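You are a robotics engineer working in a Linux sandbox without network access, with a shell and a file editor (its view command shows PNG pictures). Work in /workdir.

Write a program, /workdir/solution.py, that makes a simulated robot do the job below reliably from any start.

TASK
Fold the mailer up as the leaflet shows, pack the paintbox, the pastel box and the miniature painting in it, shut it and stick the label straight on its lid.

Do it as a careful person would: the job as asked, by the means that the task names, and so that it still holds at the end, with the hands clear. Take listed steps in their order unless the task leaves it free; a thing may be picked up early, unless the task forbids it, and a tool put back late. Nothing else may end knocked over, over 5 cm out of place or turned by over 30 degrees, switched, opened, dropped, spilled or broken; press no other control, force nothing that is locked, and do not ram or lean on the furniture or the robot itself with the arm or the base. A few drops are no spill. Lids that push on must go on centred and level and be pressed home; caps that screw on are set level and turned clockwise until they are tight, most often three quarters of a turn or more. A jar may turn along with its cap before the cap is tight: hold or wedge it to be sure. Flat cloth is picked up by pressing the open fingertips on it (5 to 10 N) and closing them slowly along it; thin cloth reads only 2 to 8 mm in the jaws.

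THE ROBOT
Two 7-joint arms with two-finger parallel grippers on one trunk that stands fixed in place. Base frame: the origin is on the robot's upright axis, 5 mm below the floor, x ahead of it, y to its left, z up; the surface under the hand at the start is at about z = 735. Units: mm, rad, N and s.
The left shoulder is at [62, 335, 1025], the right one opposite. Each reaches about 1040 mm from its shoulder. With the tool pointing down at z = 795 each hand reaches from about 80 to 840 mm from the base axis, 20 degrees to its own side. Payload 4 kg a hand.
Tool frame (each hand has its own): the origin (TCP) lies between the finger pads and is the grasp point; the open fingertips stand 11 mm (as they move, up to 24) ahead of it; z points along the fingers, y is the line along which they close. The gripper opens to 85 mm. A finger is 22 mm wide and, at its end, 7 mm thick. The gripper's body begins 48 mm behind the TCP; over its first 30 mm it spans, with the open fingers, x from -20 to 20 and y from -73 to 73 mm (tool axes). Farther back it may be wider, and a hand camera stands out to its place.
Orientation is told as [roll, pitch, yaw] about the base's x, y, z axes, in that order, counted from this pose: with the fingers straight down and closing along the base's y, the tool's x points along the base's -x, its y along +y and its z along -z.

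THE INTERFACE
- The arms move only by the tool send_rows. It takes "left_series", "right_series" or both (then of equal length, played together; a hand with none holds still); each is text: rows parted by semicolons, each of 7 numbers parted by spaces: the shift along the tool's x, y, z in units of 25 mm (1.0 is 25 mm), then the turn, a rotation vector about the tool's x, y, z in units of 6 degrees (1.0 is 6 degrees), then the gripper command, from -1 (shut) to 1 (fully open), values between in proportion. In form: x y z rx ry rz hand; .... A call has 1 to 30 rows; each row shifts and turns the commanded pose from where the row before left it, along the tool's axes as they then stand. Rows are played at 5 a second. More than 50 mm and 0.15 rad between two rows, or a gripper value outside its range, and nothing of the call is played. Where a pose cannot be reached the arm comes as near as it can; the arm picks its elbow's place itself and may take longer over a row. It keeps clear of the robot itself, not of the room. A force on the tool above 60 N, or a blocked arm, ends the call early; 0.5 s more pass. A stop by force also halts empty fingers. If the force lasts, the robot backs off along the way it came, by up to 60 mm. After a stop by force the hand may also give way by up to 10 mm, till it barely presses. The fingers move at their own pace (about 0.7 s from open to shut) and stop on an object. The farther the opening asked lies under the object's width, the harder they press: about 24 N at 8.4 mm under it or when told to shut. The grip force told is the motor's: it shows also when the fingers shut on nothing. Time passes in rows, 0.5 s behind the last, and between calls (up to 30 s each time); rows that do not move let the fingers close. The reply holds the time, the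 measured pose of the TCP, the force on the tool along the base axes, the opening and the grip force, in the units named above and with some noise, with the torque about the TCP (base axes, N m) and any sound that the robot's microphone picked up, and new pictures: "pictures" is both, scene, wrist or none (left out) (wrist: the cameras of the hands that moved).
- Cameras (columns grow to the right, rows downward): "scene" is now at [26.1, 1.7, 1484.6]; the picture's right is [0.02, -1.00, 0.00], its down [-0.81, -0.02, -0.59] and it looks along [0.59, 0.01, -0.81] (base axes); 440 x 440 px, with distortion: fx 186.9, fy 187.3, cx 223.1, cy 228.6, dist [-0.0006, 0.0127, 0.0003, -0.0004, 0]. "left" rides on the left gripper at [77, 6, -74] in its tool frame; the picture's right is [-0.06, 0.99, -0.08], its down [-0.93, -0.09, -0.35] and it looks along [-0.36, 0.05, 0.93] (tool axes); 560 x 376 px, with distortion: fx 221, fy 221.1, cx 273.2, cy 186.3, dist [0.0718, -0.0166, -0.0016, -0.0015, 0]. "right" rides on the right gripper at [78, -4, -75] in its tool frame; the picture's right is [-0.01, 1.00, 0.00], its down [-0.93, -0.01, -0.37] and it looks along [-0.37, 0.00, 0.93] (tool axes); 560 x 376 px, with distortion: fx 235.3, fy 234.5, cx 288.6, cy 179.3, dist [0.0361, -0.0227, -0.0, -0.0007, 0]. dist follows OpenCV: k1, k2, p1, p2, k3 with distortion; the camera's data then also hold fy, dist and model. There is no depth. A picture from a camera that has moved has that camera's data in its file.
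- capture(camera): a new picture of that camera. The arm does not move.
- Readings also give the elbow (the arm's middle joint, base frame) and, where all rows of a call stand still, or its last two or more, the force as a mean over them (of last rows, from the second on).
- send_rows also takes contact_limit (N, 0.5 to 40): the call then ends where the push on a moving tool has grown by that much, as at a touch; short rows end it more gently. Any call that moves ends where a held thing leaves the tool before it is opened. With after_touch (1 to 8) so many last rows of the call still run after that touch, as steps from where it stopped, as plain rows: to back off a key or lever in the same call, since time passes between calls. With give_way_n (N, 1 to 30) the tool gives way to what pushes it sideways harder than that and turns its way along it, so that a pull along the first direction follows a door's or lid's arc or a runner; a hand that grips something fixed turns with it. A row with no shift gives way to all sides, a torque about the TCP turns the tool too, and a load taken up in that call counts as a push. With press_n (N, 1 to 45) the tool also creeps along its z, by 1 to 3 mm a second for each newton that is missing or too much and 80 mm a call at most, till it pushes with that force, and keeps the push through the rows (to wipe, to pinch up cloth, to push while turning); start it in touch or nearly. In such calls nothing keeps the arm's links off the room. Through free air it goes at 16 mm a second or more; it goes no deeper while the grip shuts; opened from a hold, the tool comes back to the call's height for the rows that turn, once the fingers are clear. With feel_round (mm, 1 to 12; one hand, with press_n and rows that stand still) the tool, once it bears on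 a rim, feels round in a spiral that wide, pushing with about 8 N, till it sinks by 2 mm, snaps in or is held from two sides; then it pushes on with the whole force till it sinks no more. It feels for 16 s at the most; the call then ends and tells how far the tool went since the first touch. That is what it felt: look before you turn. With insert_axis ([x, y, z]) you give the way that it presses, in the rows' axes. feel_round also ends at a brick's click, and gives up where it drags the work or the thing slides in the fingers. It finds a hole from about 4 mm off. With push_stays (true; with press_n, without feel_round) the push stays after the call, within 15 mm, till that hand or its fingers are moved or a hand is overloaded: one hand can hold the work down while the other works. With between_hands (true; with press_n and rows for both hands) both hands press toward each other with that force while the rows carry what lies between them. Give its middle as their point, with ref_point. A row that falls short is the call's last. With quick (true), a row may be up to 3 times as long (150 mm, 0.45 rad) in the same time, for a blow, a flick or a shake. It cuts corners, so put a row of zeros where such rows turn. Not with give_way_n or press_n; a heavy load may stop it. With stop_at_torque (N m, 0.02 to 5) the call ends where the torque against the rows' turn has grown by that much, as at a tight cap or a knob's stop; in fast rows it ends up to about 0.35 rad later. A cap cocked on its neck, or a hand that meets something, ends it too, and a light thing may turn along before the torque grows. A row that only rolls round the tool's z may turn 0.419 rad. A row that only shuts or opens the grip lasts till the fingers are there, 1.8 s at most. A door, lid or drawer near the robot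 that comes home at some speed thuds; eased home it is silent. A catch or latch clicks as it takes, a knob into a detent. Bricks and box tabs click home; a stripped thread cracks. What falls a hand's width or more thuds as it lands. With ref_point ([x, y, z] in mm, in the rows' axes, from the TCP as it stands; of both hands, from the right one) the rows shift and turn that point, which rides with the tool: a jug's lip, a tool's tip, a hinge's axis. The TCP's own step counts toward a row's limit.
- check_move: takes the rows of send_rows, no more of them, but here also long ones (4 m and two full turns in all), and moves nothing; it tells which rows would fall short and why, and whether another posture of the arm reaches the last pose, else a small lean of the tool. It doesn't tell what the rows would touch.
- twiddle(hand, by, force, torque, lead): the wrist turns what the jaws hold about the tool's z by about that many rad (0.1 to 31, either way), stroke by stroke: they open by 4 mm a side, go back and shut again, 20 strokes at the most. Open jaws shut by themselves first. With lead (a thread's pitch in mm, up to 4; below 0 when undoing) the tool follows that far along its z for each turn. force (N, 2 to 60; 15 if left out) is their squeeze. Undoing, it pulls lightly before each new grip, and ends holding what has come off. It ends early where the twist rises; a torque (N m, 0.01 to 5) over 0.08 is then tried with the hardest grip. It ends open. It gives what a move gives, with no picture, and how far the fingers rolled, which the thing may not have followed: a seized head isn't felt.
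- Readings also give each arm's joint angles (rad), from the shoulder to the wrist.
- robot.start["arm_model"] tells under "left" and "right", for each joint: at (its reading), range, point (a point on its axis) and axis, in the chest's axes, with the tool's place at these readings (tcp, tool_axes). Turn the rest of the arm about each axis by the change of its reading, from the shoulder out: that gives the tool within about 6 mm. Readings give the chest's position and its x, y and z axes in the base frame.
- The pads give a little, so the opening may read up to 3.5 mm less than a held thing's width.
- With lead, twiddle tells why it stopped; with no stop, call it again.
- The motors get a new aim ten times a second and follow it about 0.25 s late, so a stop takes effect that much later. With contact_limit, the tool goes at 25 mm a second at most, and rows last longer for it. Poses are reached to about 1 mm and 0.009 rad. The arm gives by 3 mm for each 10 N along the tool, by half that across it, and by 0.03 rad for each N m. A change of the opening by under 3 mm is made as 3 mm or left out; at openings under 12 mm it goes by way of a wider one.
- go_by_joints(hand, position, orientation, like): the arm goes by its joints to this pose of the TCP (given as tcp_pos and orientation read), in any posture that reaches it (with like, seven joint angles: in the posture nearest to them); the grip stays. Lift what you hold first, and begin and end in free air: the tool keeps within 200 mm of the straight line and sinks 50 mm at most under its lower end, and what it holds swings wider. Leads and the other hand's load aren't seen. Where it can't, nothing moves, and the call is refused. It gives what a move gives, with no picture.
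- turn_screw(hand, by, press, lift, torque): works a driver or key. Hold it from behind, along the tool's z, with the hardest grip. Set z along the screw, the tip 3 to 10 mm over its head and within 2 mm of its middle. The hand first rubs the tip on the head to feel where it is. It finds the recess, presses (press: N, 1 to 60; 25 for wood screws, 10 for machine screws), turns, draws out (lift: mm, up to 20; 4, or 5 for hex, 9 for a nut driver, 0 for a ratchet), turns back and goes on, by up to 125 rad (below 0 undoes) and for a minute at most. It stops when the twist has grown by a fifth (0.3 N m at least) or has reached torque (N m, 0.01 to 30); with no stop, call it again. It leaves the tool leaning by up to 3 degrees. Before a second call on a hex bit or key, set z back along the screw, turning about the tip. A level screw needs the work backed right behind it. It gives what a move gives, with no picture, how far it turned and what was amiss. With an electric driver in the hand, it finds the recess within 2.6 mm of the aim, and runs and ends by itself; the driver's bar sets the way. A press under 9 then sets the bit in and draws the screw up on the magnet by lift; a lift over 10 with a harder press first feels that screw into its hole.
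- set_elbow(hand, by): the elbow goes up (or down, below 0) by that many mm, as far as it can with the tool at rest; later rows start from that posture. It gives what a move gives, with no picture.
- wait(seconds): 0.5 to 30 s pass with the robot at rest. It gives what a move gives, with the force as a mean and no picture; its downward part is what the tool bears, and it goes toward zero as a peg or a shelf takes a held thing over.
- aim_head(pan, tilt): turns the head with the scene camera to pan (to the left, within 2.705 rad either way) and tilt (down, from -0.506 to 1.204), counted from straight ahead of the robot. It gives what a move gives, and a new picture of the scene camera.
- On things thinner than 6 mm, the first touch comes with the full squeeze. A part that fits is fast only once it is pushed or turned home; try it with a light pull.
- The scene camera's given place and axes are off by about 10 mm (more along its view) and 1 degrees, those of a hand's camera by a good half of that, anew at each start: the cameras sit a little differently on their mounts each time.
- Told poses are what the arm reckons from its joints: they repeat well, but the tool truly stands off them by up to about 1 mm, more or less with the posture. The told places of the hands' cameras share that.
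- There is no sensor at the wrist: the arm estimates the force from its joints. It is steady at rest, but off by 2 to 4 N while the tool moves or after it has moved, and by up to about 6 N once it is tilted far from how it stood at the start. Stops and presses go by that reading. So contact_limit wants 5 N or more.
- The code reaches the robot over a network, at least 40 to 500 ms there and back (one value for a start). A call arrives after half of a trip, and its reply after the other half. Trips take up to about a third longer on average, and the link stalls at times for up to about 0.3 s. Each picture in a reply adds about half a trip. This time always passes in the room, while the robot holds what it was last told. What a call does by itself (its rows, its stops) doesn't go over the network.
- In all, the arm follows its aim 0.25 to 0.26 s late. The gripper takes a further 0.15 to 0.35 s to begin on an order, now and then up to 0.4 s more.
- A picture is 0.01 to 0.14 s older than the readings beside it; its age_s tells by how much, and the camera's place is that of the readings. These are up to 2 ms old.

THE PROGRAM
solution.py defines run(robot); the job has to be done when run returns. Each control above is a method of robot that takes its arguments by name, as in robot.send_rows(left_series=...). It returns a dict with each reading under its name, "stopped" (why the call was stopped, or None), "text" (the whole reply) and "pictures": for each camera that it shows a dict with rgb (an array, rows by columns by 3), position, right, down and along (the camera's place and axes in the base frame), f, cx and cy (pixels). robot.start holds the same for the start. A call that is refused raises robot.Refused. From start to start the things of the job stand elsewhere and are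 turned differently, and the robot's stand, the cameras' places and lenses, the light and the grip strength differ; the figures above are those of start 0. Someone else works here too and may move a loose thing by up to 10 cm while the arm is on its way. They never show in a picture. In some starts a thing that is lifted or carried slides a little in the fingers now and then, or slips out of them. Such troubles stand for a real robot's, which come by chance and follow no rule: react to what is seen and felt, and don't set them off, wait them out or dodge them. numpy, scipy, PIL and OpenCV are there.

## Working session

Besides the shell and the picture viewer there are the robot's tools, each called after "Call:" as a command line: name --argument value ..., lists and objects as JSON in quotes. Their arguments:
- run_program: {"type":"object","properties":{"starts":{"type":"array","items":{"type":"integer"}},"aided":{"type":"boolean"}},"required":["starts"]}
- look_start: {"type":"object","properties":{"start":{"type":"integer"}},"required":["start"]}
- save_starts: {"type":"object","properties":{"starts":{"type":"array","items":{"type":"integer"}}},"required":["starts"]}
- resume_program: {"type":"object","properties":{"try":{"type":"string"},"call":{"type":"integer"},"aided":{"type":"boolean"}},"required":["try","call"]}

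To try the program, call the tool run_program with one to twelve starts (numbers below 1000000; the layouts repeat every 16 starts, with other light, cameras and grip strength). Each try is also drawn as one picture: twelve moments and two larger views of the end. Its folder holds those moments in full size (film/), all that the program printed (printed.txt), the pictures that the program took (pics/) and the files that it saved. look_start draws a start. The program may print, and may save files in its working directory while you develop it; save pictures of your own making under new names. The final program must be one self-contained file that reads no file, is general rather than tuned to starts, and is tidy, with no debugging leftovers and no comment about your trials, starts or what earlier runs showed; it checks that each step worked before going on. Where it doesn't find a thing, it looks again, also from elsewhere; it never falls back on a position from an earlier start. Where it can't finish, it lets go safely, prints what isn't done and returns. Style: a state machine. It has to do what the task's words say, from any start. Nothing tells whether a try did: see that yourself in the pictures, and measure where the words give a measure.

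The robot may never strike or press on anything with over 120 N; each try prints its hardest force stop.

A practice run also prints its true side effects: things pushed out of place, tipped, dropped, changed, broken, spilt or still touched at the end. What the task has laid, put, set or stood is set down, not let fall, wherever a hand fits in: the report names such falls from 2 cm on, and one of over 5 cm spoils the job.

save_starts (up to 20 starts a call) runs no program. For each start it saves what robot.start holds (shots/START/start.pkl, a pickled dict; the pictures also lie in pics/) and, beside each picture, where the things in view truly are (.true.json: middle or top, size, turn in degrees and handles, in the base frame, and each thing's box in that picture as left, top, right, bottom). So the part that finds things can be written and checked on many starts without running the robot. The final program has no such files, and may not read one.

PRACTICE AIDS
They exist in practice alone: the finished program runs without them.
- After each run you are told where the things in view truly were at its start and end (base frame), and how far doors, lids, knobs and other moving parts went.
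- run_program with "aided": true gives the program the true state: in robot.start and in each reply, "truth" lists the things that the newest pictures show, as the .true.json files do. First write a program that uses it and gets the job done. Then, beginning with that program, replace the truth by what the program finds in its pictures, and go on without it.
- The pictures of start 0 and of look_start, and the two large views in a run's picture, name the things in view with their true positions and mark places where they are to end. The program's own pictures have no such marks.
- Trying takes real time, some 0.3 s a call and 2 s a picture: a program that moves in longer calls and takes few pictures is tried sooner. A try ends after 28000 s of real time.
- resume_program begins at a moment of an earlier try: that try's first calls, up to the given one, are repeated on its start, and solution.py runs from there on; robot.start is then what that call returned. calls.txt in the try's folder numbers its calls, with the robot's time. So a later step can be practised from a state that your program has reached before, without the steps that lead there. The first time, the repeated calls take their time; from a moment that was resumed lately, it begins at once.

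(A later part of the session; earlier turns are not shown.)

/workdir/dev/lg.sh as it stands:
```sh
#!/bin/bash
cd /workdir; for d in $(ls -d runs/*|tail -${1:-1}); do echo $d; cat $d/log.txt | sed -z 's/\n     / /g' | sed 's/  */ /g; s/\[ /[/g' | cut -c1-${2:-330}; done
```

Call:
resume_program --try "041_start15" --call 257 --aided true

```text
start 15: the program ran to its end; ended at 580 s after 36 calls; force stops 0; side effects: none; picture: runs/042_start15/film.png
truly, at the start (base frame, mm): mailer middle [397.0, -26.0, 728.0], turned -89.0 degrees; paintbox middle [585.0, 221.0, 734.0], turned -107.0 degrees; mailer inside top [401.0, -26.0, 729.0], turned -89.0 degrees; pastel box middle [474.0, 366.0, 734.0], turned -70.0 degrees; miniature painting middle [643.0, 422.0, 735.0], turned 37.0 degrees; label middle [447.0, -392.0, 801.0], turned -101.0 degrees; mailer left inner wall middle [394.0, 183.0, 728.0], turned to 0.0 degrees (shut 90.0, open 0.0); leaflet middle [837.0, 313.0, 859.0], turned -89.0 degrees; mailer left lid wing middle [579.0, 90.0, 728.0], turned to 0.0 degrees (shut 90.0, open 0.0); mailer left back ear middle [486.0, 96.0, 728.0], turned to 0.0 degrees (shut 90.0, open 0.0); mailer left wall top middle [394.0, 146.0, 728.0], turned to 0.0 degrees (shut 90.0, open 0.0); mailer back wall middle [490.0, -25.0, 728.0], turned to -0.0 degrees (shut 90.0, open 0.0); mailer right back ear middle [490.0, -145.0, 728.0], turned to 0.0 degrees (shut 90.0, open 0.0); mailer right outer wall middle [399.0, -160.0, 728.0], turned to -0.0 degrees (shut 90.0, open 0.0); mailer left outer wall middle [395.0, 107.0, 728.0], turned to -0.0 degrees (shut 90.0, open 0.0); mailer lid middle [581.0, -23.0, 728.0], turned to -0.0 degrees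 (shut 90.0, open 0.0)
truly, at the end (base frame, mm): mailer middle [491.0, -17.0, 728.0], turned -87.0 degrees; paintbox middle [481.0, -17.0, 770.0], turned -87.0 degrees; pastel box middle [490.0, -18.0, 754.0], turned -177.0 degrees; miniature painting middle [489.0, -18.0, 738.0], turned 3.0 degrees; label middle [447.0, -392.0, 801.0], turned -101.0 degrees; mailer left lid wing middle [520.0, 71.0, 854.0], turned to 92.2 degrees (shut 90.0, open 0.0); mailer right front ear middle [465.0, -114.0, 762.0], turned to 89.5 degrees (shut 90.0, open 0.0); mailer right wall top middle [497.0, -112.0, 798.0], turned to 92.7 degrees (shut 90.0, open 0.0); mailer left wall top middle [486.0, 78.0, 798.0], turned to 92.0 degrees (shut 90.0, open 0.0); mailer right outer wall middle [497.0, -115.0, 763.0], turned to 89.6 degrees (shut 90.0, open 0.0); mailer right inner wall middle [497.0, -108.0, 763.0], turned to 86.7 degrees (shut 90.0, open 0.0); mailer right lid wing middle [531.0, -101.0, 854.0], turned to 92.8 degrees (shut 90.0, open 0.0); mailer front wall middle [433.0, -20.0, 762.0], turned to 89.1 degrees (shut 90.0, open 0.0); mailer left outer wall middle [485.0, 81.0, 763.0], turned to 89.6 degrees (shut 90.0, open 0.0); mailer left inner wall middle [486.0, 74.0, 763.0], turned to 87.5 degrees (shut 90.0, open 0.0); mailer right back ear middle [529.0, -110.0, 762.0], turned to 89.5 degrees (shut 90.0, open 0.0)
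truly, parts that move: mailer left inner wall turns from 90 (shut) to 0 (open) degrees: 0 at the start, 0 to 87.5 on the way, 87.5 at the end; mailer left lid wing turns from 90 (shut) to 0 (open) degrees: 0 at the start, 0 to 156 on the way, 92.2 at the end; mailer left back ear turns from 90 (shut) to 0 (open) degrees: 0 at the start, 0 to 89.5 on the way, 89.5 at the end; mailer left wall top turns from 90 (shut) to 0 (open) degrees: 0 at the start, 0 to 93.7 on the way, 92 at the end; mailer back wall turns from 90 (shut) to 0 (open) degrees: -0 at the start, -0 to 89.5 on the way, 89.4 at the end; mailer right back ear turns from 90 (shut) to 0 (open) degrees: 0 at the start, 0 to 89.6 on the way, 89.5 at the end; mailer right outer wall turns from 90 (shut) to 0 (open) degrees: -0 at the start, -0 to 89.9 on the way, 89.6 at the end; mailer left outer wall turns from 90 (shut) to 0 (open) degrees: -0 at the start, -0 to 89.8 on the way, 89.6 at the end
```

```bash
cd /workdir && dev/lg.sh | sed 's/ [LR]\(OW\|IW\|WT\|FE\|BE\)=[0-9.]*//g'
```

```text
runs/042_start15
over #259 t492 l tip[1.6 -9.7 73.6] err[1.6 -0.7 -1.1] F[0.3 0.1 -0.8] g47.5 BW=89.3 FW=90.8 | [0 0 2] -86 0
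down #261 t494 l tip[0.2 -9.9 43.2] err[0.3 -0.8 0.5] F[-0.9 0.2 0.9] g47.5 BW=89.4 FW=90.7 TF=1.0 | [0 0 2] -86 0
out #264 t501 l tip[-268.7 -80.3 167.8] err[1.2 -1.1 -0.3] F[-2.3 1.3 0.1] g55.1 TF=1.0 | [0 0 2] -86 0
free #266 t508 l tip[-268.8 -70.3 169.1] err[1.2 -0.3 -0.9] F[-1.4 -0. -1.9] g0.0 r tip[330.2 -44.2 199.5] err[-0.6 -0. -0.4] F[-0.2 1. -0.9] g38.8 TF=1.0 | [0 0 2] -86 0
hold #269 t516 l tip[-93.7 -22.9 40.8] err[2. -0.3 2.3] F[0.4 -0.8 6.1] g9.5
pre #271 t519 r tip[136.3 84.4 134.1] err[-0.7 0.5 0.1] F[0.4 0.1 -1.8] g0.0 BW=89.5 FW=89.7 | [2 -1 2] -86 0
wing #273 t525 r tip[40.2 31.5 133.7] err[-0.8 -0.3 -0.3] F[0.9 -2. -1.9] g0.0 FW=89.5 L=-2.7 RLW=156.8 TF=1.0 | [0 0 2] -85 0
rel #276 t539 r tip[170.9 -10. 153.9] err[0.6 -0.2 -0.1] F[0.3 0.8 -1.5] g0.0 BW=89.1 FW=89.3 L=-1.5 RLW=93.0 | [1 -1 2] -86 0
hold #282 t551 r tip[95.1 -22. 40.6] err[-0.5 1. 2.7] F[-1.2 2.7 4.8] g9.5
pre #284 t555 l tip[-135.7 82.5 132.4] err[1.4 -1.4 -1.5] F[0.3 0.3 -0.9] g0.0 BW=89.4 FW=89.3 RLW=92.9 | [0 -1 2] -86 0
wing #286 t560 l tip[-39.7 30.4 132.6] err[1.4 -1.4 -1.3] F[0.2 -1.5 -2.6] g0.0 FW=89.2 LLW=155.6 L=-3.0 RLW=92.8 TF=1.0 | [1 0 2] -87 0
rel #289 t574 l tip[-169.1 -11.1 152.8] err[1.3 -1.3 -1.1] F[2. -0.5 -1.7] g0.0 BW=89.4 FW=89.1 LLW=92.3 L=-1.4 RLW=92.8 | [0 0 2] -86 0
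end #293 t580 l tip[-169.3 -11.2 152.8] err[1. -1.4 -1.1] F[1.7 -1.2 -2.1] g0.0 r tip[114.6 -97.5 110.6] err[-0.9 -0.2 -0.2] F[0.6 2.8 -1.3] g29.6 FW=89.1 LLW=92.2 RLW=92.8 | [0 -1 2] -87 0
```

```bash
cd /workdir; ls; cat dev/mk.sh; cat dev/lg.sh
```

```text
dev
pics
runs
shots
solution.py
start0
t1.py
t2.py
t3.py
t4.py
t5.py
t6.py
#!/bin/bash
# mk.sh [try call] < body
cd /workdir
if [ -n "$1" ]; then echo "STATE=$(grep -h "^{\"n\": $2," runs/$1_*/data.txt | tail -1)" > /tmp/st.py; else echo "STATE=None" > /tmp/st.py; fi
cat /tmp/st.py dev/lib1.py dev/steps.py - > solution.py; python3 -c "import ast;ast.parse(open('solution.py').read())"
#!/bin/bash
cd /workdir; for d in $(ls -d runs/*|tail -${1:-1}); do echo $d; cat $d/log.txt | sed -z 's/\n     / /g' | sed 's/  */ /g; s/\[ /[/g' | cut -c1-${2:-330}; done
```

```bash
cd /workdir; cat dev/lib1.py
```

```text
import numpy as np, cv2, pickle, json, time
from scipy.spatial.transform import Rotation as Rot
np.set_printoptions(precision=1,suppress=True,linewidth=200)
R0 = np.diag([-1., 1., -1.])
rad=np.radians
def sind(a): return np.sin(np.radians(a))
def cosd(a): return np.cos(np.radians(a))
def ori2R(o): return Rot.from_euler('xyz', o).as_matrix() @ R0
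def R2ori(R): return Rot.from_matrix(R @ R0.T).as_euler('xyz')
def V(*a): return np.array(a,float)
def unit(v): v=np.asarray(v,float); return v/np.linalg.norm(v)
def rot(axis,deg): return Rot.from_rotvec(unit(axis)*np.radians(deg)).as_matrix()
X,Y,Z=np.eye(3)
def frame(z, x):
    z=unit(z); x=np.asarray(x,float); x=unit(x-z*(x@z)); return np.column_stack([x,np.cross(z,x),z])
def tipz(g): return np.sqrt(57.5**2-(g/2-5.7)**2)-33.2
LOG=open('log.txt','w'); DATA=open('data.txt','w')
def log(*a): print(*a,file=LOG,flush=True)
ARM={'left': {'at': [-0.49096, 0.66392, -0.98245, 1.4029, 0.55117, 1.36397, 2.63876], 'range': [[-3.05433, 3.05433], [-2.19911, 2.19911], [-3.05433, 3.05433], [0.03491, 2.53073], [-3.05433, 3.05433], [-2.04204, 2.04204], [-3.05433, 3.05433]], 'point': [[60.0, 330.0, -128.4], [57.5, 334.7, 0.0], [168.8, 401.5, 165.7], [281.1, 457.5, 334.6], [457.8, 354.1, 295.1], [548.6, 304.0, 273.3], [548.5, 303.9, 105.8]], 'axis': [[0.0, 0.0, -1.0], [-0.4714, 0.8819, 0.0], [0.5435, 0.2905, 0.7875], [0.3161, 0.7983, -0.5126], [0.8575, -0.4716, -0.2056], [0.4818, 0.8763, -0.0002], [-0.0002, -0.0001, -1.0]], 'slides': [False, False, False, False, False, False, False], 'tcp': [548.4, 303.9, -36.2], 'tool_axes': [[-1.0, -0.0001, 0.0002], [-0.0001, 1.0, -0.0001], [-0.0002, -0.0001, -1.0]]}, 'right': {'at': [0.3913, 0.41661, -0.31206, 1.26885, 0.12514, 1.47463, 2.45114], 'range': [[-3.05433, 3.05433], [-2.19911, 2.19911], [-3.05433, 3.05433], [0.03491, 2.53073], [-3.05433, 3.05433], [-2.04204, 2.04204], [-3.05433, 3.05433]], 'point': [[60.0, -330.0, -128.4], [62.1, -335.0, 0.0], [143.2, -308.4, 192.4], [217.9, -271.0, 385.6], [373.9, -134.0, 366.4], [455.1, -66.7, 356.2], [455.0, -66.6, 188.8]], 'axis': [[0.0, 0.0, 1.0], [-0.3815, 0.9244, 0.0], [-0.3741, -0.1544, -0.9145], [-0.6225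, 0.7727, 0.1242], [-0.7676, -0.6338, 0.0958], [-0.6367, 0.7711, -0.0001], [-0.0002, 0.0, 1.0]], 'slides': [False, False, False, False, False, False, False], 'tcp': [455.1, -66.6, 46.7], 'tool_axes': [[-1.0, 0.0002, -0.0002], [0.0002, 1.0, 0.0], [0.0002, 0.0, -1.0]]}}
class Bot:
    """poses in the work frame (s.o, s.W); pose=(tcp,R,g)"""
    def __init__(s, robot):
        s.r=robot; s.last=robot.start; s.o=np.zeros(3); s.W=np.eye(3); s.cmd={}; s.th={}; s.ncall=0; s.all=False
        if STATE: s.last=STATE['last']
        for h in ('left','right'): s.cmd[h]=(np.array(s.last[h+'_tcp_pos'],float), ori2R(s.last[h+'_orientation']), min(85,s.last[h+'_opening']))
        if STATE: s.o=np.array(STATE['o']); s.W=np.array(STATE['W']); s.ncall=STATE['n']; s.cmd={h:(np.array(c[0]),np.array(c[1]),c[2]) for h,c in STATE['cmd'].items()}
        s.note(robot.start)
    def note(s,r):
        s.new={t['name']:t for t in r.get('truth',[])}; s.th.update(s.new)
    def truthframe(s):
        m=s.th['mailer']; s.o=V(m['centre'][0],m['centre'][1],s.o[2] or m['foot_top_z'][0]); s.W=rot(Z,m['yaw'])
    def at(s,h): p,R,g=s.cmd[h]; return s.W.T@(p-s.o), s.W.T@R, g
    def meas(s,h): return s.W.T@(np.array(s.last[h+'_tcp_pos'])-s.o), s.W.T@ori2R(s.last[h+'_orientation'])
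    def tip(s,h): p,R=s.meas(h); return p+R[:,2]*tipz(s.last[h+'_opening'])
    def force(s,h): return s.W.T@np.array(s.last.get(h+'_mean force',s.last[h+'_force']))
    def save(s): print(json.dumps(dict(n=s.ncall,o=s.o.tolist(),W=s.W.tolist(),cmd={h:[c[0].tolist(),c[1].tolist(),float(c[2])] for h,c in s.cmd.items()},last={k:v for k,v in s.last.items() if k.startswith(('left_','right_')) or k=='t'})),file=DATA,flush=True)
    def go(s,*a,**k):
        r=s.go_(*a,**k); s.save(); return r
    def go_(s,left=None,right=None,step=45,rstep=0.14,settle=0,**kw):
        ways={h:(w if isinstance(w,list) else [w]) for h,w in (('left',left),('right',right)) if w is not None}
        K=max(len(w) for w in ways.values()); seq={h:[s.cmd[h]] for h in ways}
        for k in range(K):
            tg={}
            for h,w in ways.items():
                p,R,g=w[min(k,len(w)-1)]; a=seq[h][-1]
                tg[h]=(a[0] if p is None else s.o+s.W@np.asarray(p,float), a[1] if R is None else s.W@R, a[2] if g is None else g)
            rv={h:Rot.from_matrix(seq[h][-1][1].T@tg[h][1]).as_rotvec() for h in ways}
            n=int(max(max(1,np.ceil(np.linalg.norm(tg[h][0]-seq[h][-1][0])/step),np.ceil(np.linalg.norm(rv[h])/rstep)) for h in ways))
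            for h in ways:
                a=seq[h][-1]
                for i in range(1,n+1): seq[h].append((a[0]+(tg[h][0]-a[0])*i/n, a[1]@Rot.from_rotvec(rv[h]*i/n).as_matrix(), a[2]+(tg[h][2]-a[2])*i/n))
        for h in ways: seq[h]+= [seq[h][-1]]*settle
        N=len(next(iter(seq.values())))-1
        k=-30
        while k+30<N:
            k+=30; arg={}
            for h in ways:
                q=seq[h][k:k+31]
                arg[h+'_series']=';'.join(' '.join('%.6f'%v for v in (*(a[1].T@(b[0]-a[0])/25),*(Rot.from_matrix(a[1].T@b[1]).as_rotvec()/rad(6)),np.clip(b[2]/42.5-1,-1,1))) for a,b in zip(q,q[1:]))
            s.last=s.r.send_rows(**arg,**kw); s.note(s.last); s.ncall+=1
            for h in ways: s.cmd[h]=seq[h][min(k+30,N)]
            extra=[l for l in s.last['text'].split('\n') if not l.startswith(('t:','left_','right_','chest','head')) and 'joints allow' not in l]
            extra=[e for e in extra if 'as much as was asked' not in e and 'stops so far' not in e]
            if extra: log('   #',s.ncall,extra)
            if s.last['stopped'] and 'held thing left' in s.last['stopped']:
                k+=int(s.last['stopped'].split('row ')[1].split()[0].strip(':'))-1
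                for h in s.cmd:
                    if h not in ways: ways[h]=1; seq[h]=[s.cmd[h]]*(N+1)
                    seq[h][k]=s.cmd[h]=(np.array(s.last[h+'_tcp_pos']),ori2R(s.last[h+'_orientation']),seq[h][k][2])
                k-=30
            elif s.last['stopped']:
                for h in s.cmd:
                    if h not in ways and 'lies on the row' not in s.last['stopped']: s.cmd[h]=(np.array(s.last[h+'_tcp_pos']),ori2R(s.last[h+'_orientation']),s.cmd[h][2])
                for h in ways:
                    m=np.array(s.last[h+'_tcp_pos']); q=seq[h][k:k+31]; best=None
                    for a,b in zip(q,q[1:]):
                        d=b[0]-a[0]; t=np.clip((m-a[0])@d/max(d@d,1e-9),0,1); c=a[0]+t*d; e=np.linalg.norm(c-m)
                        if best is None or e<best[0]: best=(e,c,a[1]@Rot.from_rotvec(Rot.from_matrix(a[1].T@b[1]).as_rotvec()*t).as_matrix(),b[2])
                    s.cmd[h]=best[1:] if 'lies on the row' in s.last['stopped'] else (m,ori2R(s.last[h+'_orientation']),best[3])
                return False
            for h in ways:
                if h+' hand out of reach' in s.last['text']:
                    s.cmd[h]=(np.array(s.last[h+'_tcp_pos']),ori2R(s.last[h+'_orientation']),s.cmd[h][2]); s.save(); raise SystemExit
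        return True
    def comp(s,h):
        m=ARM[h]; R=np.eye(3); t=np.zeros(3); P=[];A=[]
        for p,a,d in zip(np.array(m['point']),np.array(m['axis']),np.array(s.last[h+'_joint angles'])-m['at']):
            P.append(R@p+t); A.append(R@a); S=Rot.from_rotvec(a*d).as_matrix(); t=t+R@(p-S@p); R=R@S
        J=np.cross(A,R@m['tcp']+t-np.array(P)).T; Q=s.cmd[h][1]
        return s.W.T@(J@np.diag([1/1.1e6]*4+[1/5.7e5]*3)@J.T+Q@np.diag([.17,.17,.3])@Q.T)@s.W
    def do(s,h,w,**kw): return s.go(**{h:w},**kw)
    def by(s,h,d,g=None,**kw): return s.do(h,(s.at(h)[0]+d,None,g),**kw)
    def snap(s,cam):
        r=s.r.capture(camera=cam); s.note(r); s.ncall+=1; s.save(); return r['pictures'][cam]
    def show(s,tag,h=None,cam=None):
        if cam: s.snap(cam)
        t='%s #%d t%.0f'%(tag,s.ncall,s.last['t'])
        for k in ([h] if h else ['left','right']): t+=' %s tip%s err%s F%s g%.1f'%(k[0],s.tip(k),s.meas(k)[0]-s.at(k)[0],s.force(k),s.last[k+'_opening'])
        if cam:
            t+='\n     '+' '.join('%s=%.1f'%(''.join(w[0] for w in n.split()[1:]).upper(),v['now']) for n,v in sorted(s.new.items()) if 'now' in v and (abs(v['now'])>0.6 or s.all))
            if 'mailer' in s.new: m=s.new['mailer']; t+=' | %s %d %d'%((s.W.T@(m['centre']-s.o)).round().astype(int),m['yaw'],m['tilt'])
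        log(t)
def T(tip,R,g,off=(0,0,0)):
    """pose with the fingertip point (plus tool-frame offset) at tip"""
    return (np.asarray(tip,float)-R@(V(0,0,tipz(g))+off),R,g)
def wait(b,t):
    while t>0: b.last=b.r.wait(seconds=min(t,30)); t-=30; b.ncall+=1; b.save()
```

```bash
cd /workdir; cat dev/steps.py
```

```text
HAND={1:'right',-1:'left'}
def low(pose):
    p,R,g=pose
    return min((p+R@V(x,y,tipz(g)))[2] for x in (-11,11) for y in (-g/2-5.5,g/2+5.5))
def lift(pose,z): return (pose[0]+Z*z,pose[1],pose[2])
def onto(pose,z): return lift(pose,z-low(pose))
def shift(pose,d): return (pose[0]+d,pose[1],pose[2])
def walk(E,n,t,g,roll,pre=4,yaw=9,L=110,pitch=45):
    """E edge point of finger A; n inward; t from B to A"""
    Rb=frame(-Z,n); sg=np.sign(Rb[:,1]@t); w=g/2+2.7
    def RR(y,r,p): return rot(np.cross(n,Z),p)@rot(np.cross(t,n),y)@rot(np.cross(t,Z),r)@Rb
    def P(off,along,y,r,p,z,pre):
        q=T(E+t*along,RR(y,r,p),g,off); h=z-low(q)
        return shift(q,Z*h+n*(pre+max(h-2,0)**2/2/L))
    A=V(11,w*sg,-2); B=V(11,-w*sg,-2-2*w*np.tan(rad(roll))); d=-2*w/cosd(roll)
    return dict(hover=P(A,0,yaw,-1,-2,40,-10),near=[P(A,0,yaw,-1,-2,6,-8)],
      push=[P(A,0,yaw,-1,-2,-0.2,-5),P(A,0,yaw,-1,-2,-0.2,pre)],
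      roll=[P(A,0,yaw,roll*k/3,0,0.8,pre) for k in (1,2,3)],
      swap=[P(A,0,0,roll,0,0.8,pre),P(B,d,-yaw,roll,0,0.8,pre)],
      under=[P(B,d,-yaw,roll/2,2,0.8,pre),P(B,d,-yaw,0,6,0.8,pre),P(B,d,0,0,18,0.8,pre),P(B,d,0,0,32,0.8,pre),P(B,d,0,0,pitch,0.8,pre+2)])
def pinpose(s,xy,g,lean,roll,z):
    R=rot(X,-roll)@rot(Y,s*lean)@frame(-Z,-s*X)
    return onto(T(V(*xy,0),R,g,V(-11,0,0)),z)
def level(b,s,xy):
    R=frame(-Z,-s*X); h=HAND[s]
    b.do(h,[T(V(*xy,60),R,0),T(V(*xy,8),R,0)])
    b.do(h,T(V(*xy,-8),R,0),step=2,contact_limit=5); b.o[2]+=b.tip(h)[2]; log('origin',b.o,b.th['mailer']['yaw'])
    b.do(h,T(V(*xy,50),R,0))
def dowalk(b,h,w,cam=None):
    b.do(h,[w['hover']]+w['near'])
    for k in ('push','roll','swap','under'):
        b.do(h,w[k],step=4,rstep=0.07,settle=1); b.show(k,h,cam)
def pinY(s,xy,lean,rock,z,cam=1):
    """closed finger, stiff along y; rock>0 leans to +y"""
    R=rot(X,-rock)@rot(Y,s*lean)@frame(-Z,cam*Y)
    return onto(T(V(*xy,0),R,0),z)
def pin(b,h,pose,F=30,lat=(0,0),hov=50):
    b.do(h,[lift(pose,hov),lift(pose,6)])
    d=b.comp(h)@V(*lat,-F)
    b.do(h,[pose,shift(pose,d)],step=4,settle=2); return d
def touch(p,n,R,g,gap=0):
    """fingertip centre over p, its most advanced corner on the plane through p; n = push direction"""
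    adv=max((R@V(x,y,0))@n for x in (-11,11) for y in (-g/2-5.5,g/2+5.5))
    return T(p-n*(adv+gap),R,g)
def frontpt(a,r,x): return V(x,-57.5-r*cosd(a)-1.5*sind(a),1.5+r*sind(a)-1.5*cosd(a))
def backpt(a,r,x): return frontpt(a,r,x)*V(1,-1,1)
def front1(b,s,x):
    R=rot(X,45)@frame(-Z,Y)
    def F(a): return T(frontpt(a,69.6,x),R,44,V(11,0,-14)) if a<=45 else T(frontpt(a,55.6,x),R,44,V(11,0,0))
    b.do(HAND[s],[F(a) for a in (28,36,45,55,66)],step=6,settle=1); b.show('f66',None,HAND[s])
    b.do(HAND[s],[F(45),F(30),shift(F(30),V(0,-25,-5)),shift(F(30),V(0,-30,40))],step=12); b.show('frel',None,HAND[s])
def backpose(s,a,u=0):
    pitch=np.interp(a,[8,90,130],[45,45,25]); yaw=np.interp(a,[25,70],[0,12])
    R=rot(X,-np.interp(a,[100,130],[0,10]))@rot(Z,s*yaw)@rot(Y,s*pitch)@frame(-Z,-s*X)
    x=np.interp(a,[8,20,70,130],[80,74,66,55])*(1-u); r=np.interp(a,[8,30],[205,203])*(1-u)+62*u; n=V(0,-sind(a),cosd(a))
    g=np.interp(a,[8,25],[14,0])
    c=np.array([R@V(i,j,-k) for i in (-11,11) for j in (-6-g/2,6+g/2) for k in range(36)])
    adv=(c[x+s*c[:,0]<83]@n).max()
    return T(backpt(a,r,s*x)-n*adv,R,g)
def frontpose(s,a):
    R=rot(X,np.interp(a,[30,90,150],[28,20,12]))@frame(-Z,-s*X)
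    r=np.interp(a,[30,60,110,150],[66,58,52,62]); n=V(0,sind(a),cosd(a)); d=V(0,-cosd(a),sind(a))
    c=np.array([R@V(i,j*(6 if k<5 else 13),-k) for i in (-11,11) for j in (-1,1) for k in range(36)])
    c=c-d*(c@d).min()*(a<90)*np.interp(a,[60,90],[1,0])*0
    adv=(c[r+c@d<69.6]@n).max()
    return T(frontpt(a,r,s*26)-n*adv,R,0)
def bear(b,h,pose,n=7,fmax=30):
    b.do(h,pose,step=5)
    for i in range(n):
        e=pose[0]-b.meas(h)[0]; d=b.at(h)[0]+0.7*e-pose[0]; f=np.linalg.norm(np.linalg.solve(b.comp(h),d))
        b.do(h,shift(pose,d*min(1,fmax/f)),step=4,settle=3); log('   bear',e,round(f))
def stage1(b,s):
    M,P=HAND[s],HAND[-s]
    p=(-s*50,49)
    d=pin(b,P,pinY(-s,p,30,6,3),34)
    w=walk(V(s*25,-127.1,0),Y,s*X,44,16)
    b.do(M,lift(w['hover'],30))
    dowalk(b,M,w)
    b.do(P,[shift(pinY(-s,p,30,r,3),d) for r in (0,-9)],rstep=0.07)
    front1(b,s,0)
    b.by(P,V(0,0,50),step=15)
    b.snap(M); b.truthframe()
    pin(b,P,pinpose(-s,(-s*10,-12),0,30,-10,3),36)
def sidept(s,x0,a,r,y): return V(s*(x0+r*cosd(a)+1.5*sind(a)),y,1.5+r*sind(a)-1.5*cosd(a))
def about(pose,c,R): return (c+R@(pose[0]-c),R@pose[1],pose[2])
def winggrip(s,a,l,w,g,r=28,y=192):
    q=T(V(s*(87+r),y,1.5),frame(-s*X,Y),g)
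    q=about(q,V(s*87,0,1.5),rot(Y,-s*w)); q=about(q,V(0,127.7,1.5),rot(X,l)); return about(q,V(0,57.5,1.5),rot(X,a))

def back(b,s):
    M,P=HAND[s],HAND[-s]
    w=walk(V(s*83,275,0),-s*X,Y,14,30,yaw=14,pre=3.5,L=300)
    b.do(M,[lift(b.at(M),60),shift(w['hover'],V(s*110,-300,80)),shift(w['hover'],V(s*60,-60,60))])
    dowalk(b,M,w,M)
    b.do(M,[backpose(s,a) for a in range(10,41,3)],step=15,settle=1); b.show('b40',M,P)
    b.do(M,[backpose(s,a) for a in range(45,101,5)],step=25,settle=1); b.show('b100',M,P)
    b.do(M,[backpose(s,a) for a in range(94,43,-10)],step=40); b.show('b50',M,P)
    b.do(P,[lift(b.at(P),40)],step=10)
    pin(b,P,onto(T(V(-s*164,0,0),rot(Y,-s*40)@frame(-Z,Y),0),3),45,(0,1)); b.show('pin',P,P)
    b.do(M,[backpose(s,a) for a in range(50,131,8)],step=30,settle=1); b.show('b130',M,P)
    b.do(M,[backpose(s,130,1),backpose(s,138,1)],step=15)
    bear(b,M,backpose(s,149,1)); b.show('b149',M,P)
    b.do(M,[backpose(s,135,1),backpose(s,128,1),backpose(s,128)]+[backpose(s,a) for a in range(120,69,-10)],step=30); b.show('rel',M,P)

# ---- card model: name: (parent, hinge point, outward direction, outline) in the flat blank's frame
def _panels():
    P={'base':(None,(0,0),(0,1),[(-98,-57.5),(98,-57.5),(98,57.5),(-98,57.5)]),
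       'front':('base',(0,-57.5),(0,-1),[(95,-57.5),(-95,-57.5),(-95,-127.1),(95,-127.1)]),
       'back':('base',(0,57.5),(0,1),[(-95,57.5),(95,57.5),(95,127.7),(-95,127.7)]),
       'lid':('back',(0,127.7),(0,1),[(-87,127.7),(87,127.7),(87,239),(-87,239)]),
       'tuck':('lid',(0,239),(0,1),[(-83,239),(83,239),(83,281),(77,297),(61,303),(-61,303),(-77,297),(-83,281)])}
    for s in (1,-1):
        m=lambda pts,t=1:[(s*x,t*y) for x,y in pts]
        for t,w in ((-1,'front'),(1,'back')): P['ear',s,t]=(w,(s*95,0),(s,0),m([(95,61),(149,61),(149,112),(125,125),(95,126)],t))
        P['wing',s]=('lid',(s*87,0),(s,0),m([(87,130),(100,131),(120,143),(135,160),(148,180),(148,215),(87,232)]))
        P['outer',s]=('base',(s*98,0),(s,0),m([(98,-59),(168,-59),(168,59),(98,59)]))
        P['top',s]=(('outer',s),(s*168,0),(s,0),m([(168,-56),(175,-55),(175,55),(168,56)]))
        P['inner',s]=(('top',s),(s*175,0),(s,0),m([(175,-55),(243.5,-52),(243.5,52),(175,55)]))
    return P
PANELS=_panels(); CARD={}
def placed(ang):
    out={None:(np.eye(3),V(0,0,1.5))}
    for k,(par,h,d,_) in PANELS.items():
        R,t=out[par]; S=rot(V(d[1],-d[0],0),ang.get(k) or 0); h=V(*h,0); out[k]=(R@S,t+R@(h-S@h))
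    return out
FINGER=np.array([V(i,j*(6 if k<5 else 13),-k) for i in (-11,0,11) for j in (-1,0,1) for k in range(40)])
def sidetool(s,lean,yaw=0): return rot(Z,-s*yaw)@rot(Y,s*lean)@frame(-Z,-Y)
def earpose(s,t,e,wall,gap=0):
    if t>0: R=rot(X,-np.interp(e,[10,60],[22,0]))@sidetool(s,np.interp(e,[10,50,100,150],[45,52,50,40]),np.interp(e,[50,150],[0,36]))
    else: R=rot(X,np.interp(e,[10,70],[10,0]))@sidetool(s,np.interp(e,[0,80],[0,25]),np.interp(e,[0,80],[-20,0]))
    Q,o=placed({'front':wall,'back':wall,('ear',s,t):e})['ear',s,t]
    c0=V(s*(95+np.interp(e,[30,80,110,150],[45,38,38,44])),t*(57.5+12),0); c=FINGER@R.T@Q+c0
    adv=c[s*c[:,0]<149,2].max(); p=o+Q@(c0-Z*(1.5+adv+gap)); p[2]=6.5-(FINGER@R[2]).min()
    return T(p,R,0)
def basepin(s,xy,lean=30): return onto(T(V(*xy,0),sidetool(s,lean),0),3)
def ears(b,s,top=150,dwell=10):
    M,P=HAND[s],HAND[-s]
    for t,w in ((1,'back'),(-1,'front')):
        CARD['ear',s,t]=-10
        p0=earpose(s,t,-10,CARD[w],10)
        b.do(M,[shift(p0,V(s*50,0,30)),shift(p0,V(s*35,0,0)),p0]); b.show('pre',M,M)
        CARD['ear',s,t]=None
        for e0,e1 in ((-10,top),): b.do(M,[earpose(s,t,e,CARD[w]) for e in np.linspace(e0,e1,20)],step=10,settle=1); b.show('ear%d'%e1,M,M)
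        wait(b,dwell)
        b.do(M,[earpose(s,t,e,CARD[w]) for e in np.linspace(top,70,6)]+[shift(earpose(s,t,70,CARD[w]),V(s*65,0,20))],step=20); b.show('rel',M,M)
        CARD['ear',s,t]=88
def pads(g,sides=(-1,1)): return np.array([V(i,j*(g/2+w*(6 if k<5 else 13)),-k) for i in (-11,11) for j in sides for w in (0,1) for k in range(40)])
def flappose(s,a):
    R=rot(Y,s*45)@frame(-Z,rot(Z,s*np.interp(a,[45,85],[0,90]))@(-s*X)); g=np.interp(a,[8,25],[14,0])
    Q,o=placed({('outer',s):a})['outer',s]; c0=V(s*np.interp(a,[8,25,60,90],[240,232,228,215]),np.interp(a,[20,80],[0,-10]),0)
    c=pads(g)@R.T@Q+c0; adv=c[s*c[:,0]<243.5,2].max()
    return T(o+Q@(c0-Z*(1.5+adv)),R,g)
def rolltool(s,lam,tilt): return rot(Y,s*lam)@rot(X,tilt)@frame(-Z,-Y)
def rollpose(s,f,rho=36,gap=0.5):
    lam=min(45,90-f/2); u=np.clip(f/140,0,1); R=rolltool(s,lam,26*u); up=-np.sign(R[0,1])*s
    Q,o=placed({('outer',s):90,('top',s):min(f,70),('inner',s):max(f-70,0)})['inner',s]
    adv=(pads(0,[up])@R.T@Q)[:,2].max(); p=o+Q@V(s*(175+rho),-10+30*u,-1.5-adv)
    g=(99.5+gap-s*p[0])/cosd(lam)
    if f<90: g=max(g,np.interp(f,[0,60],[30,60]))
    return T(p,R,g,V(0,up*g/2,0))
def side(b,s):
    M,P=HAND[s],HAND[-s]
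    w=walk(V(s*243.5,8,0),-s*X,Y,14,30,yaw=14,pre=3.5,L=145)
    b.do(M,[T(V(s*250,0,80),sidetool(s,20,-45),0),w['hover']])
    CARD['outer',s]=None
    dowalk(b,M,w)
    for a0,a1 in ((8,25),(25,90)): b.do(M,[flappose(s,a) for a in np.linspace(a0,a1,9)],step=14,settle=1); b.show('flap%d'%a1,M,M)
    for a0,a1 in ((0,90),(90,166)): b.do(M,[rollpose(s,a) for a in np.linspace(a0,a1,12)],step=8,settle=2); b.show('roll%d'%a1,M,M)
    p=T(V(s*95,20,18),rolltool(s,0,26),18)
    b.do(M,p,step=5,settle=1); b.show('down',M,M)
    b.do(M,(None,None,4),settle=3); b.show('pinch',M,M); p=b.at(M)
    for F in (35,50,60,35): b.do(M,shift(p,b.comp(M)@V(0,0,-F)-Z*4),step=2,settle=2); b.show('press',M,M)
    CARD.update({('outer',s):90,('top',s):90,('inner',s):90})
TRAY={'front':90,'back':89,'lid':1,**{(k,s):90 for k in ('outer','top','inner') for s in (1,-1)},**{('ear',s,t):90 for s in (1,-1) for t in (1,-1)}}
def pack(b):
    h='left'; z=3
    for name in ('miniature painting','pastel box','paintbox'):
        b.snap('scene'); t=b.th[name]; c=b.W.T@(t['centre']-b.o); L,Wd,H=t['size']; yaw=t['yaw']-np.degrees(np.arctan2(b.W[1,0],b.W[0,0]))
        if name=='paintbox': Rp=rot(X,5)@frame(-Z,-X); Rg=rot(Z,(yaw+90)%180-90)@frame(-Z,-X); y=-9; b.do(h,[T(V(-300,0,200),frame(-Z,d),60) for d in (X,Y)])
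        else: Rp=rot(X,12)@frame(-Z,-Y); Rg=rot(Z,(yaw-90+10)%180-10)@Rp; y=-2
        g=T(V(c[0],c[1],6),Rg,Wd); op=(g[0],g[1],Wd+28)
        b.do(h,[lift(op,130),op],settle=1); b.do(h,(None,None,0),settle=3); b.show('grip',h)
        p=T(V(0,y,6+z),Rp,Wd); p=(p[0],p[1],0)
        b.do(h,[lift(b.at(h),130),shift(p,V(-200,-70,130-z)),shift(p,V(0,-70,130-z)),shift(p,V(0,-20,85-z)),shift(p,V(0,0,70-z))]); b.show('over',h,h)
        b.do(h,lift(p,1),step=12,settle=1); b.show('down',h,h)
        b.do(h,(None,None,Wd+8),settle=3); p=b.at(h)
        b.do(h,[lift(p,75-z),shift(p,V(0,-70,130-z)),shift(p,V(-200,-70,130-z))],step=25); b.show('out',h,h); z+=H
def holdwall(b,s):
    h=HAND[s]; R=rolltool(s,0,32); p=T(V(s*95,-22,42),R,10); op=(p[0],R,36)
    b.do(h,[shift(op,V(s*20,-75,70)),shift(op,V(0,-28,45)),op],step=20,settle=1); b.do(h,(None,None,0),settle=3)
    b.by(h,b.comp(h)@V(0,0,-8),settle=1); b.show('hold',h)
def leavewall(b,s):
    h=HAND[s]; b.do(h,(*b.meas(h),None)); b.do(h,(None,None,30),settle=3); p=b.at(h)
    b.do(h,[shift(p,V(0,-28,45)),shift(p,V(s*20,-75,70))],step=20)
def wingpose(s,e,gap=0):
    R=rot(X,np.interp(e,[0,50,100,160],[-5,0,15,25]))@sidetool(s,np.interp(e,[40,160],[62,45]))
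    Q,o=placed({**CARD,('wing',s):e})['wing',s]; c0=V(s*(87+np.interp(e,[20,70,120,160],[50,42,42,52])),190,0); c=FINGER@R.T@Q+c0
    adv=c[s*c[:,0]<148,2].max()
    return T(o+Q@(c0-Z*(1.5+adv+gap)),R,0)
def wing(b,s,top=162,dwell=10):
    h=HAND[s]; p0=wingpose(s,0,12)
    b.do(h,[shift(p0,V(s*110,-100,20)),shift(p0,V(s*70,0,10)),p0]); b.show('pre',h,h); CARD['wing',s]=None
    b.do(h,[wingpose(s,e) for e in np.linspace(0,top,20)],step=10,settle=1); b.show('wing',h,h); wait(b,dwell)
    b.do(h,[wingpose(s,e) for e in np.linspace(top,75,6)]+[shift(wingpose(s,75),V(s*65,-30,20))],step=20); b.show('rel',h,h); CARD['wing',s]=95
```

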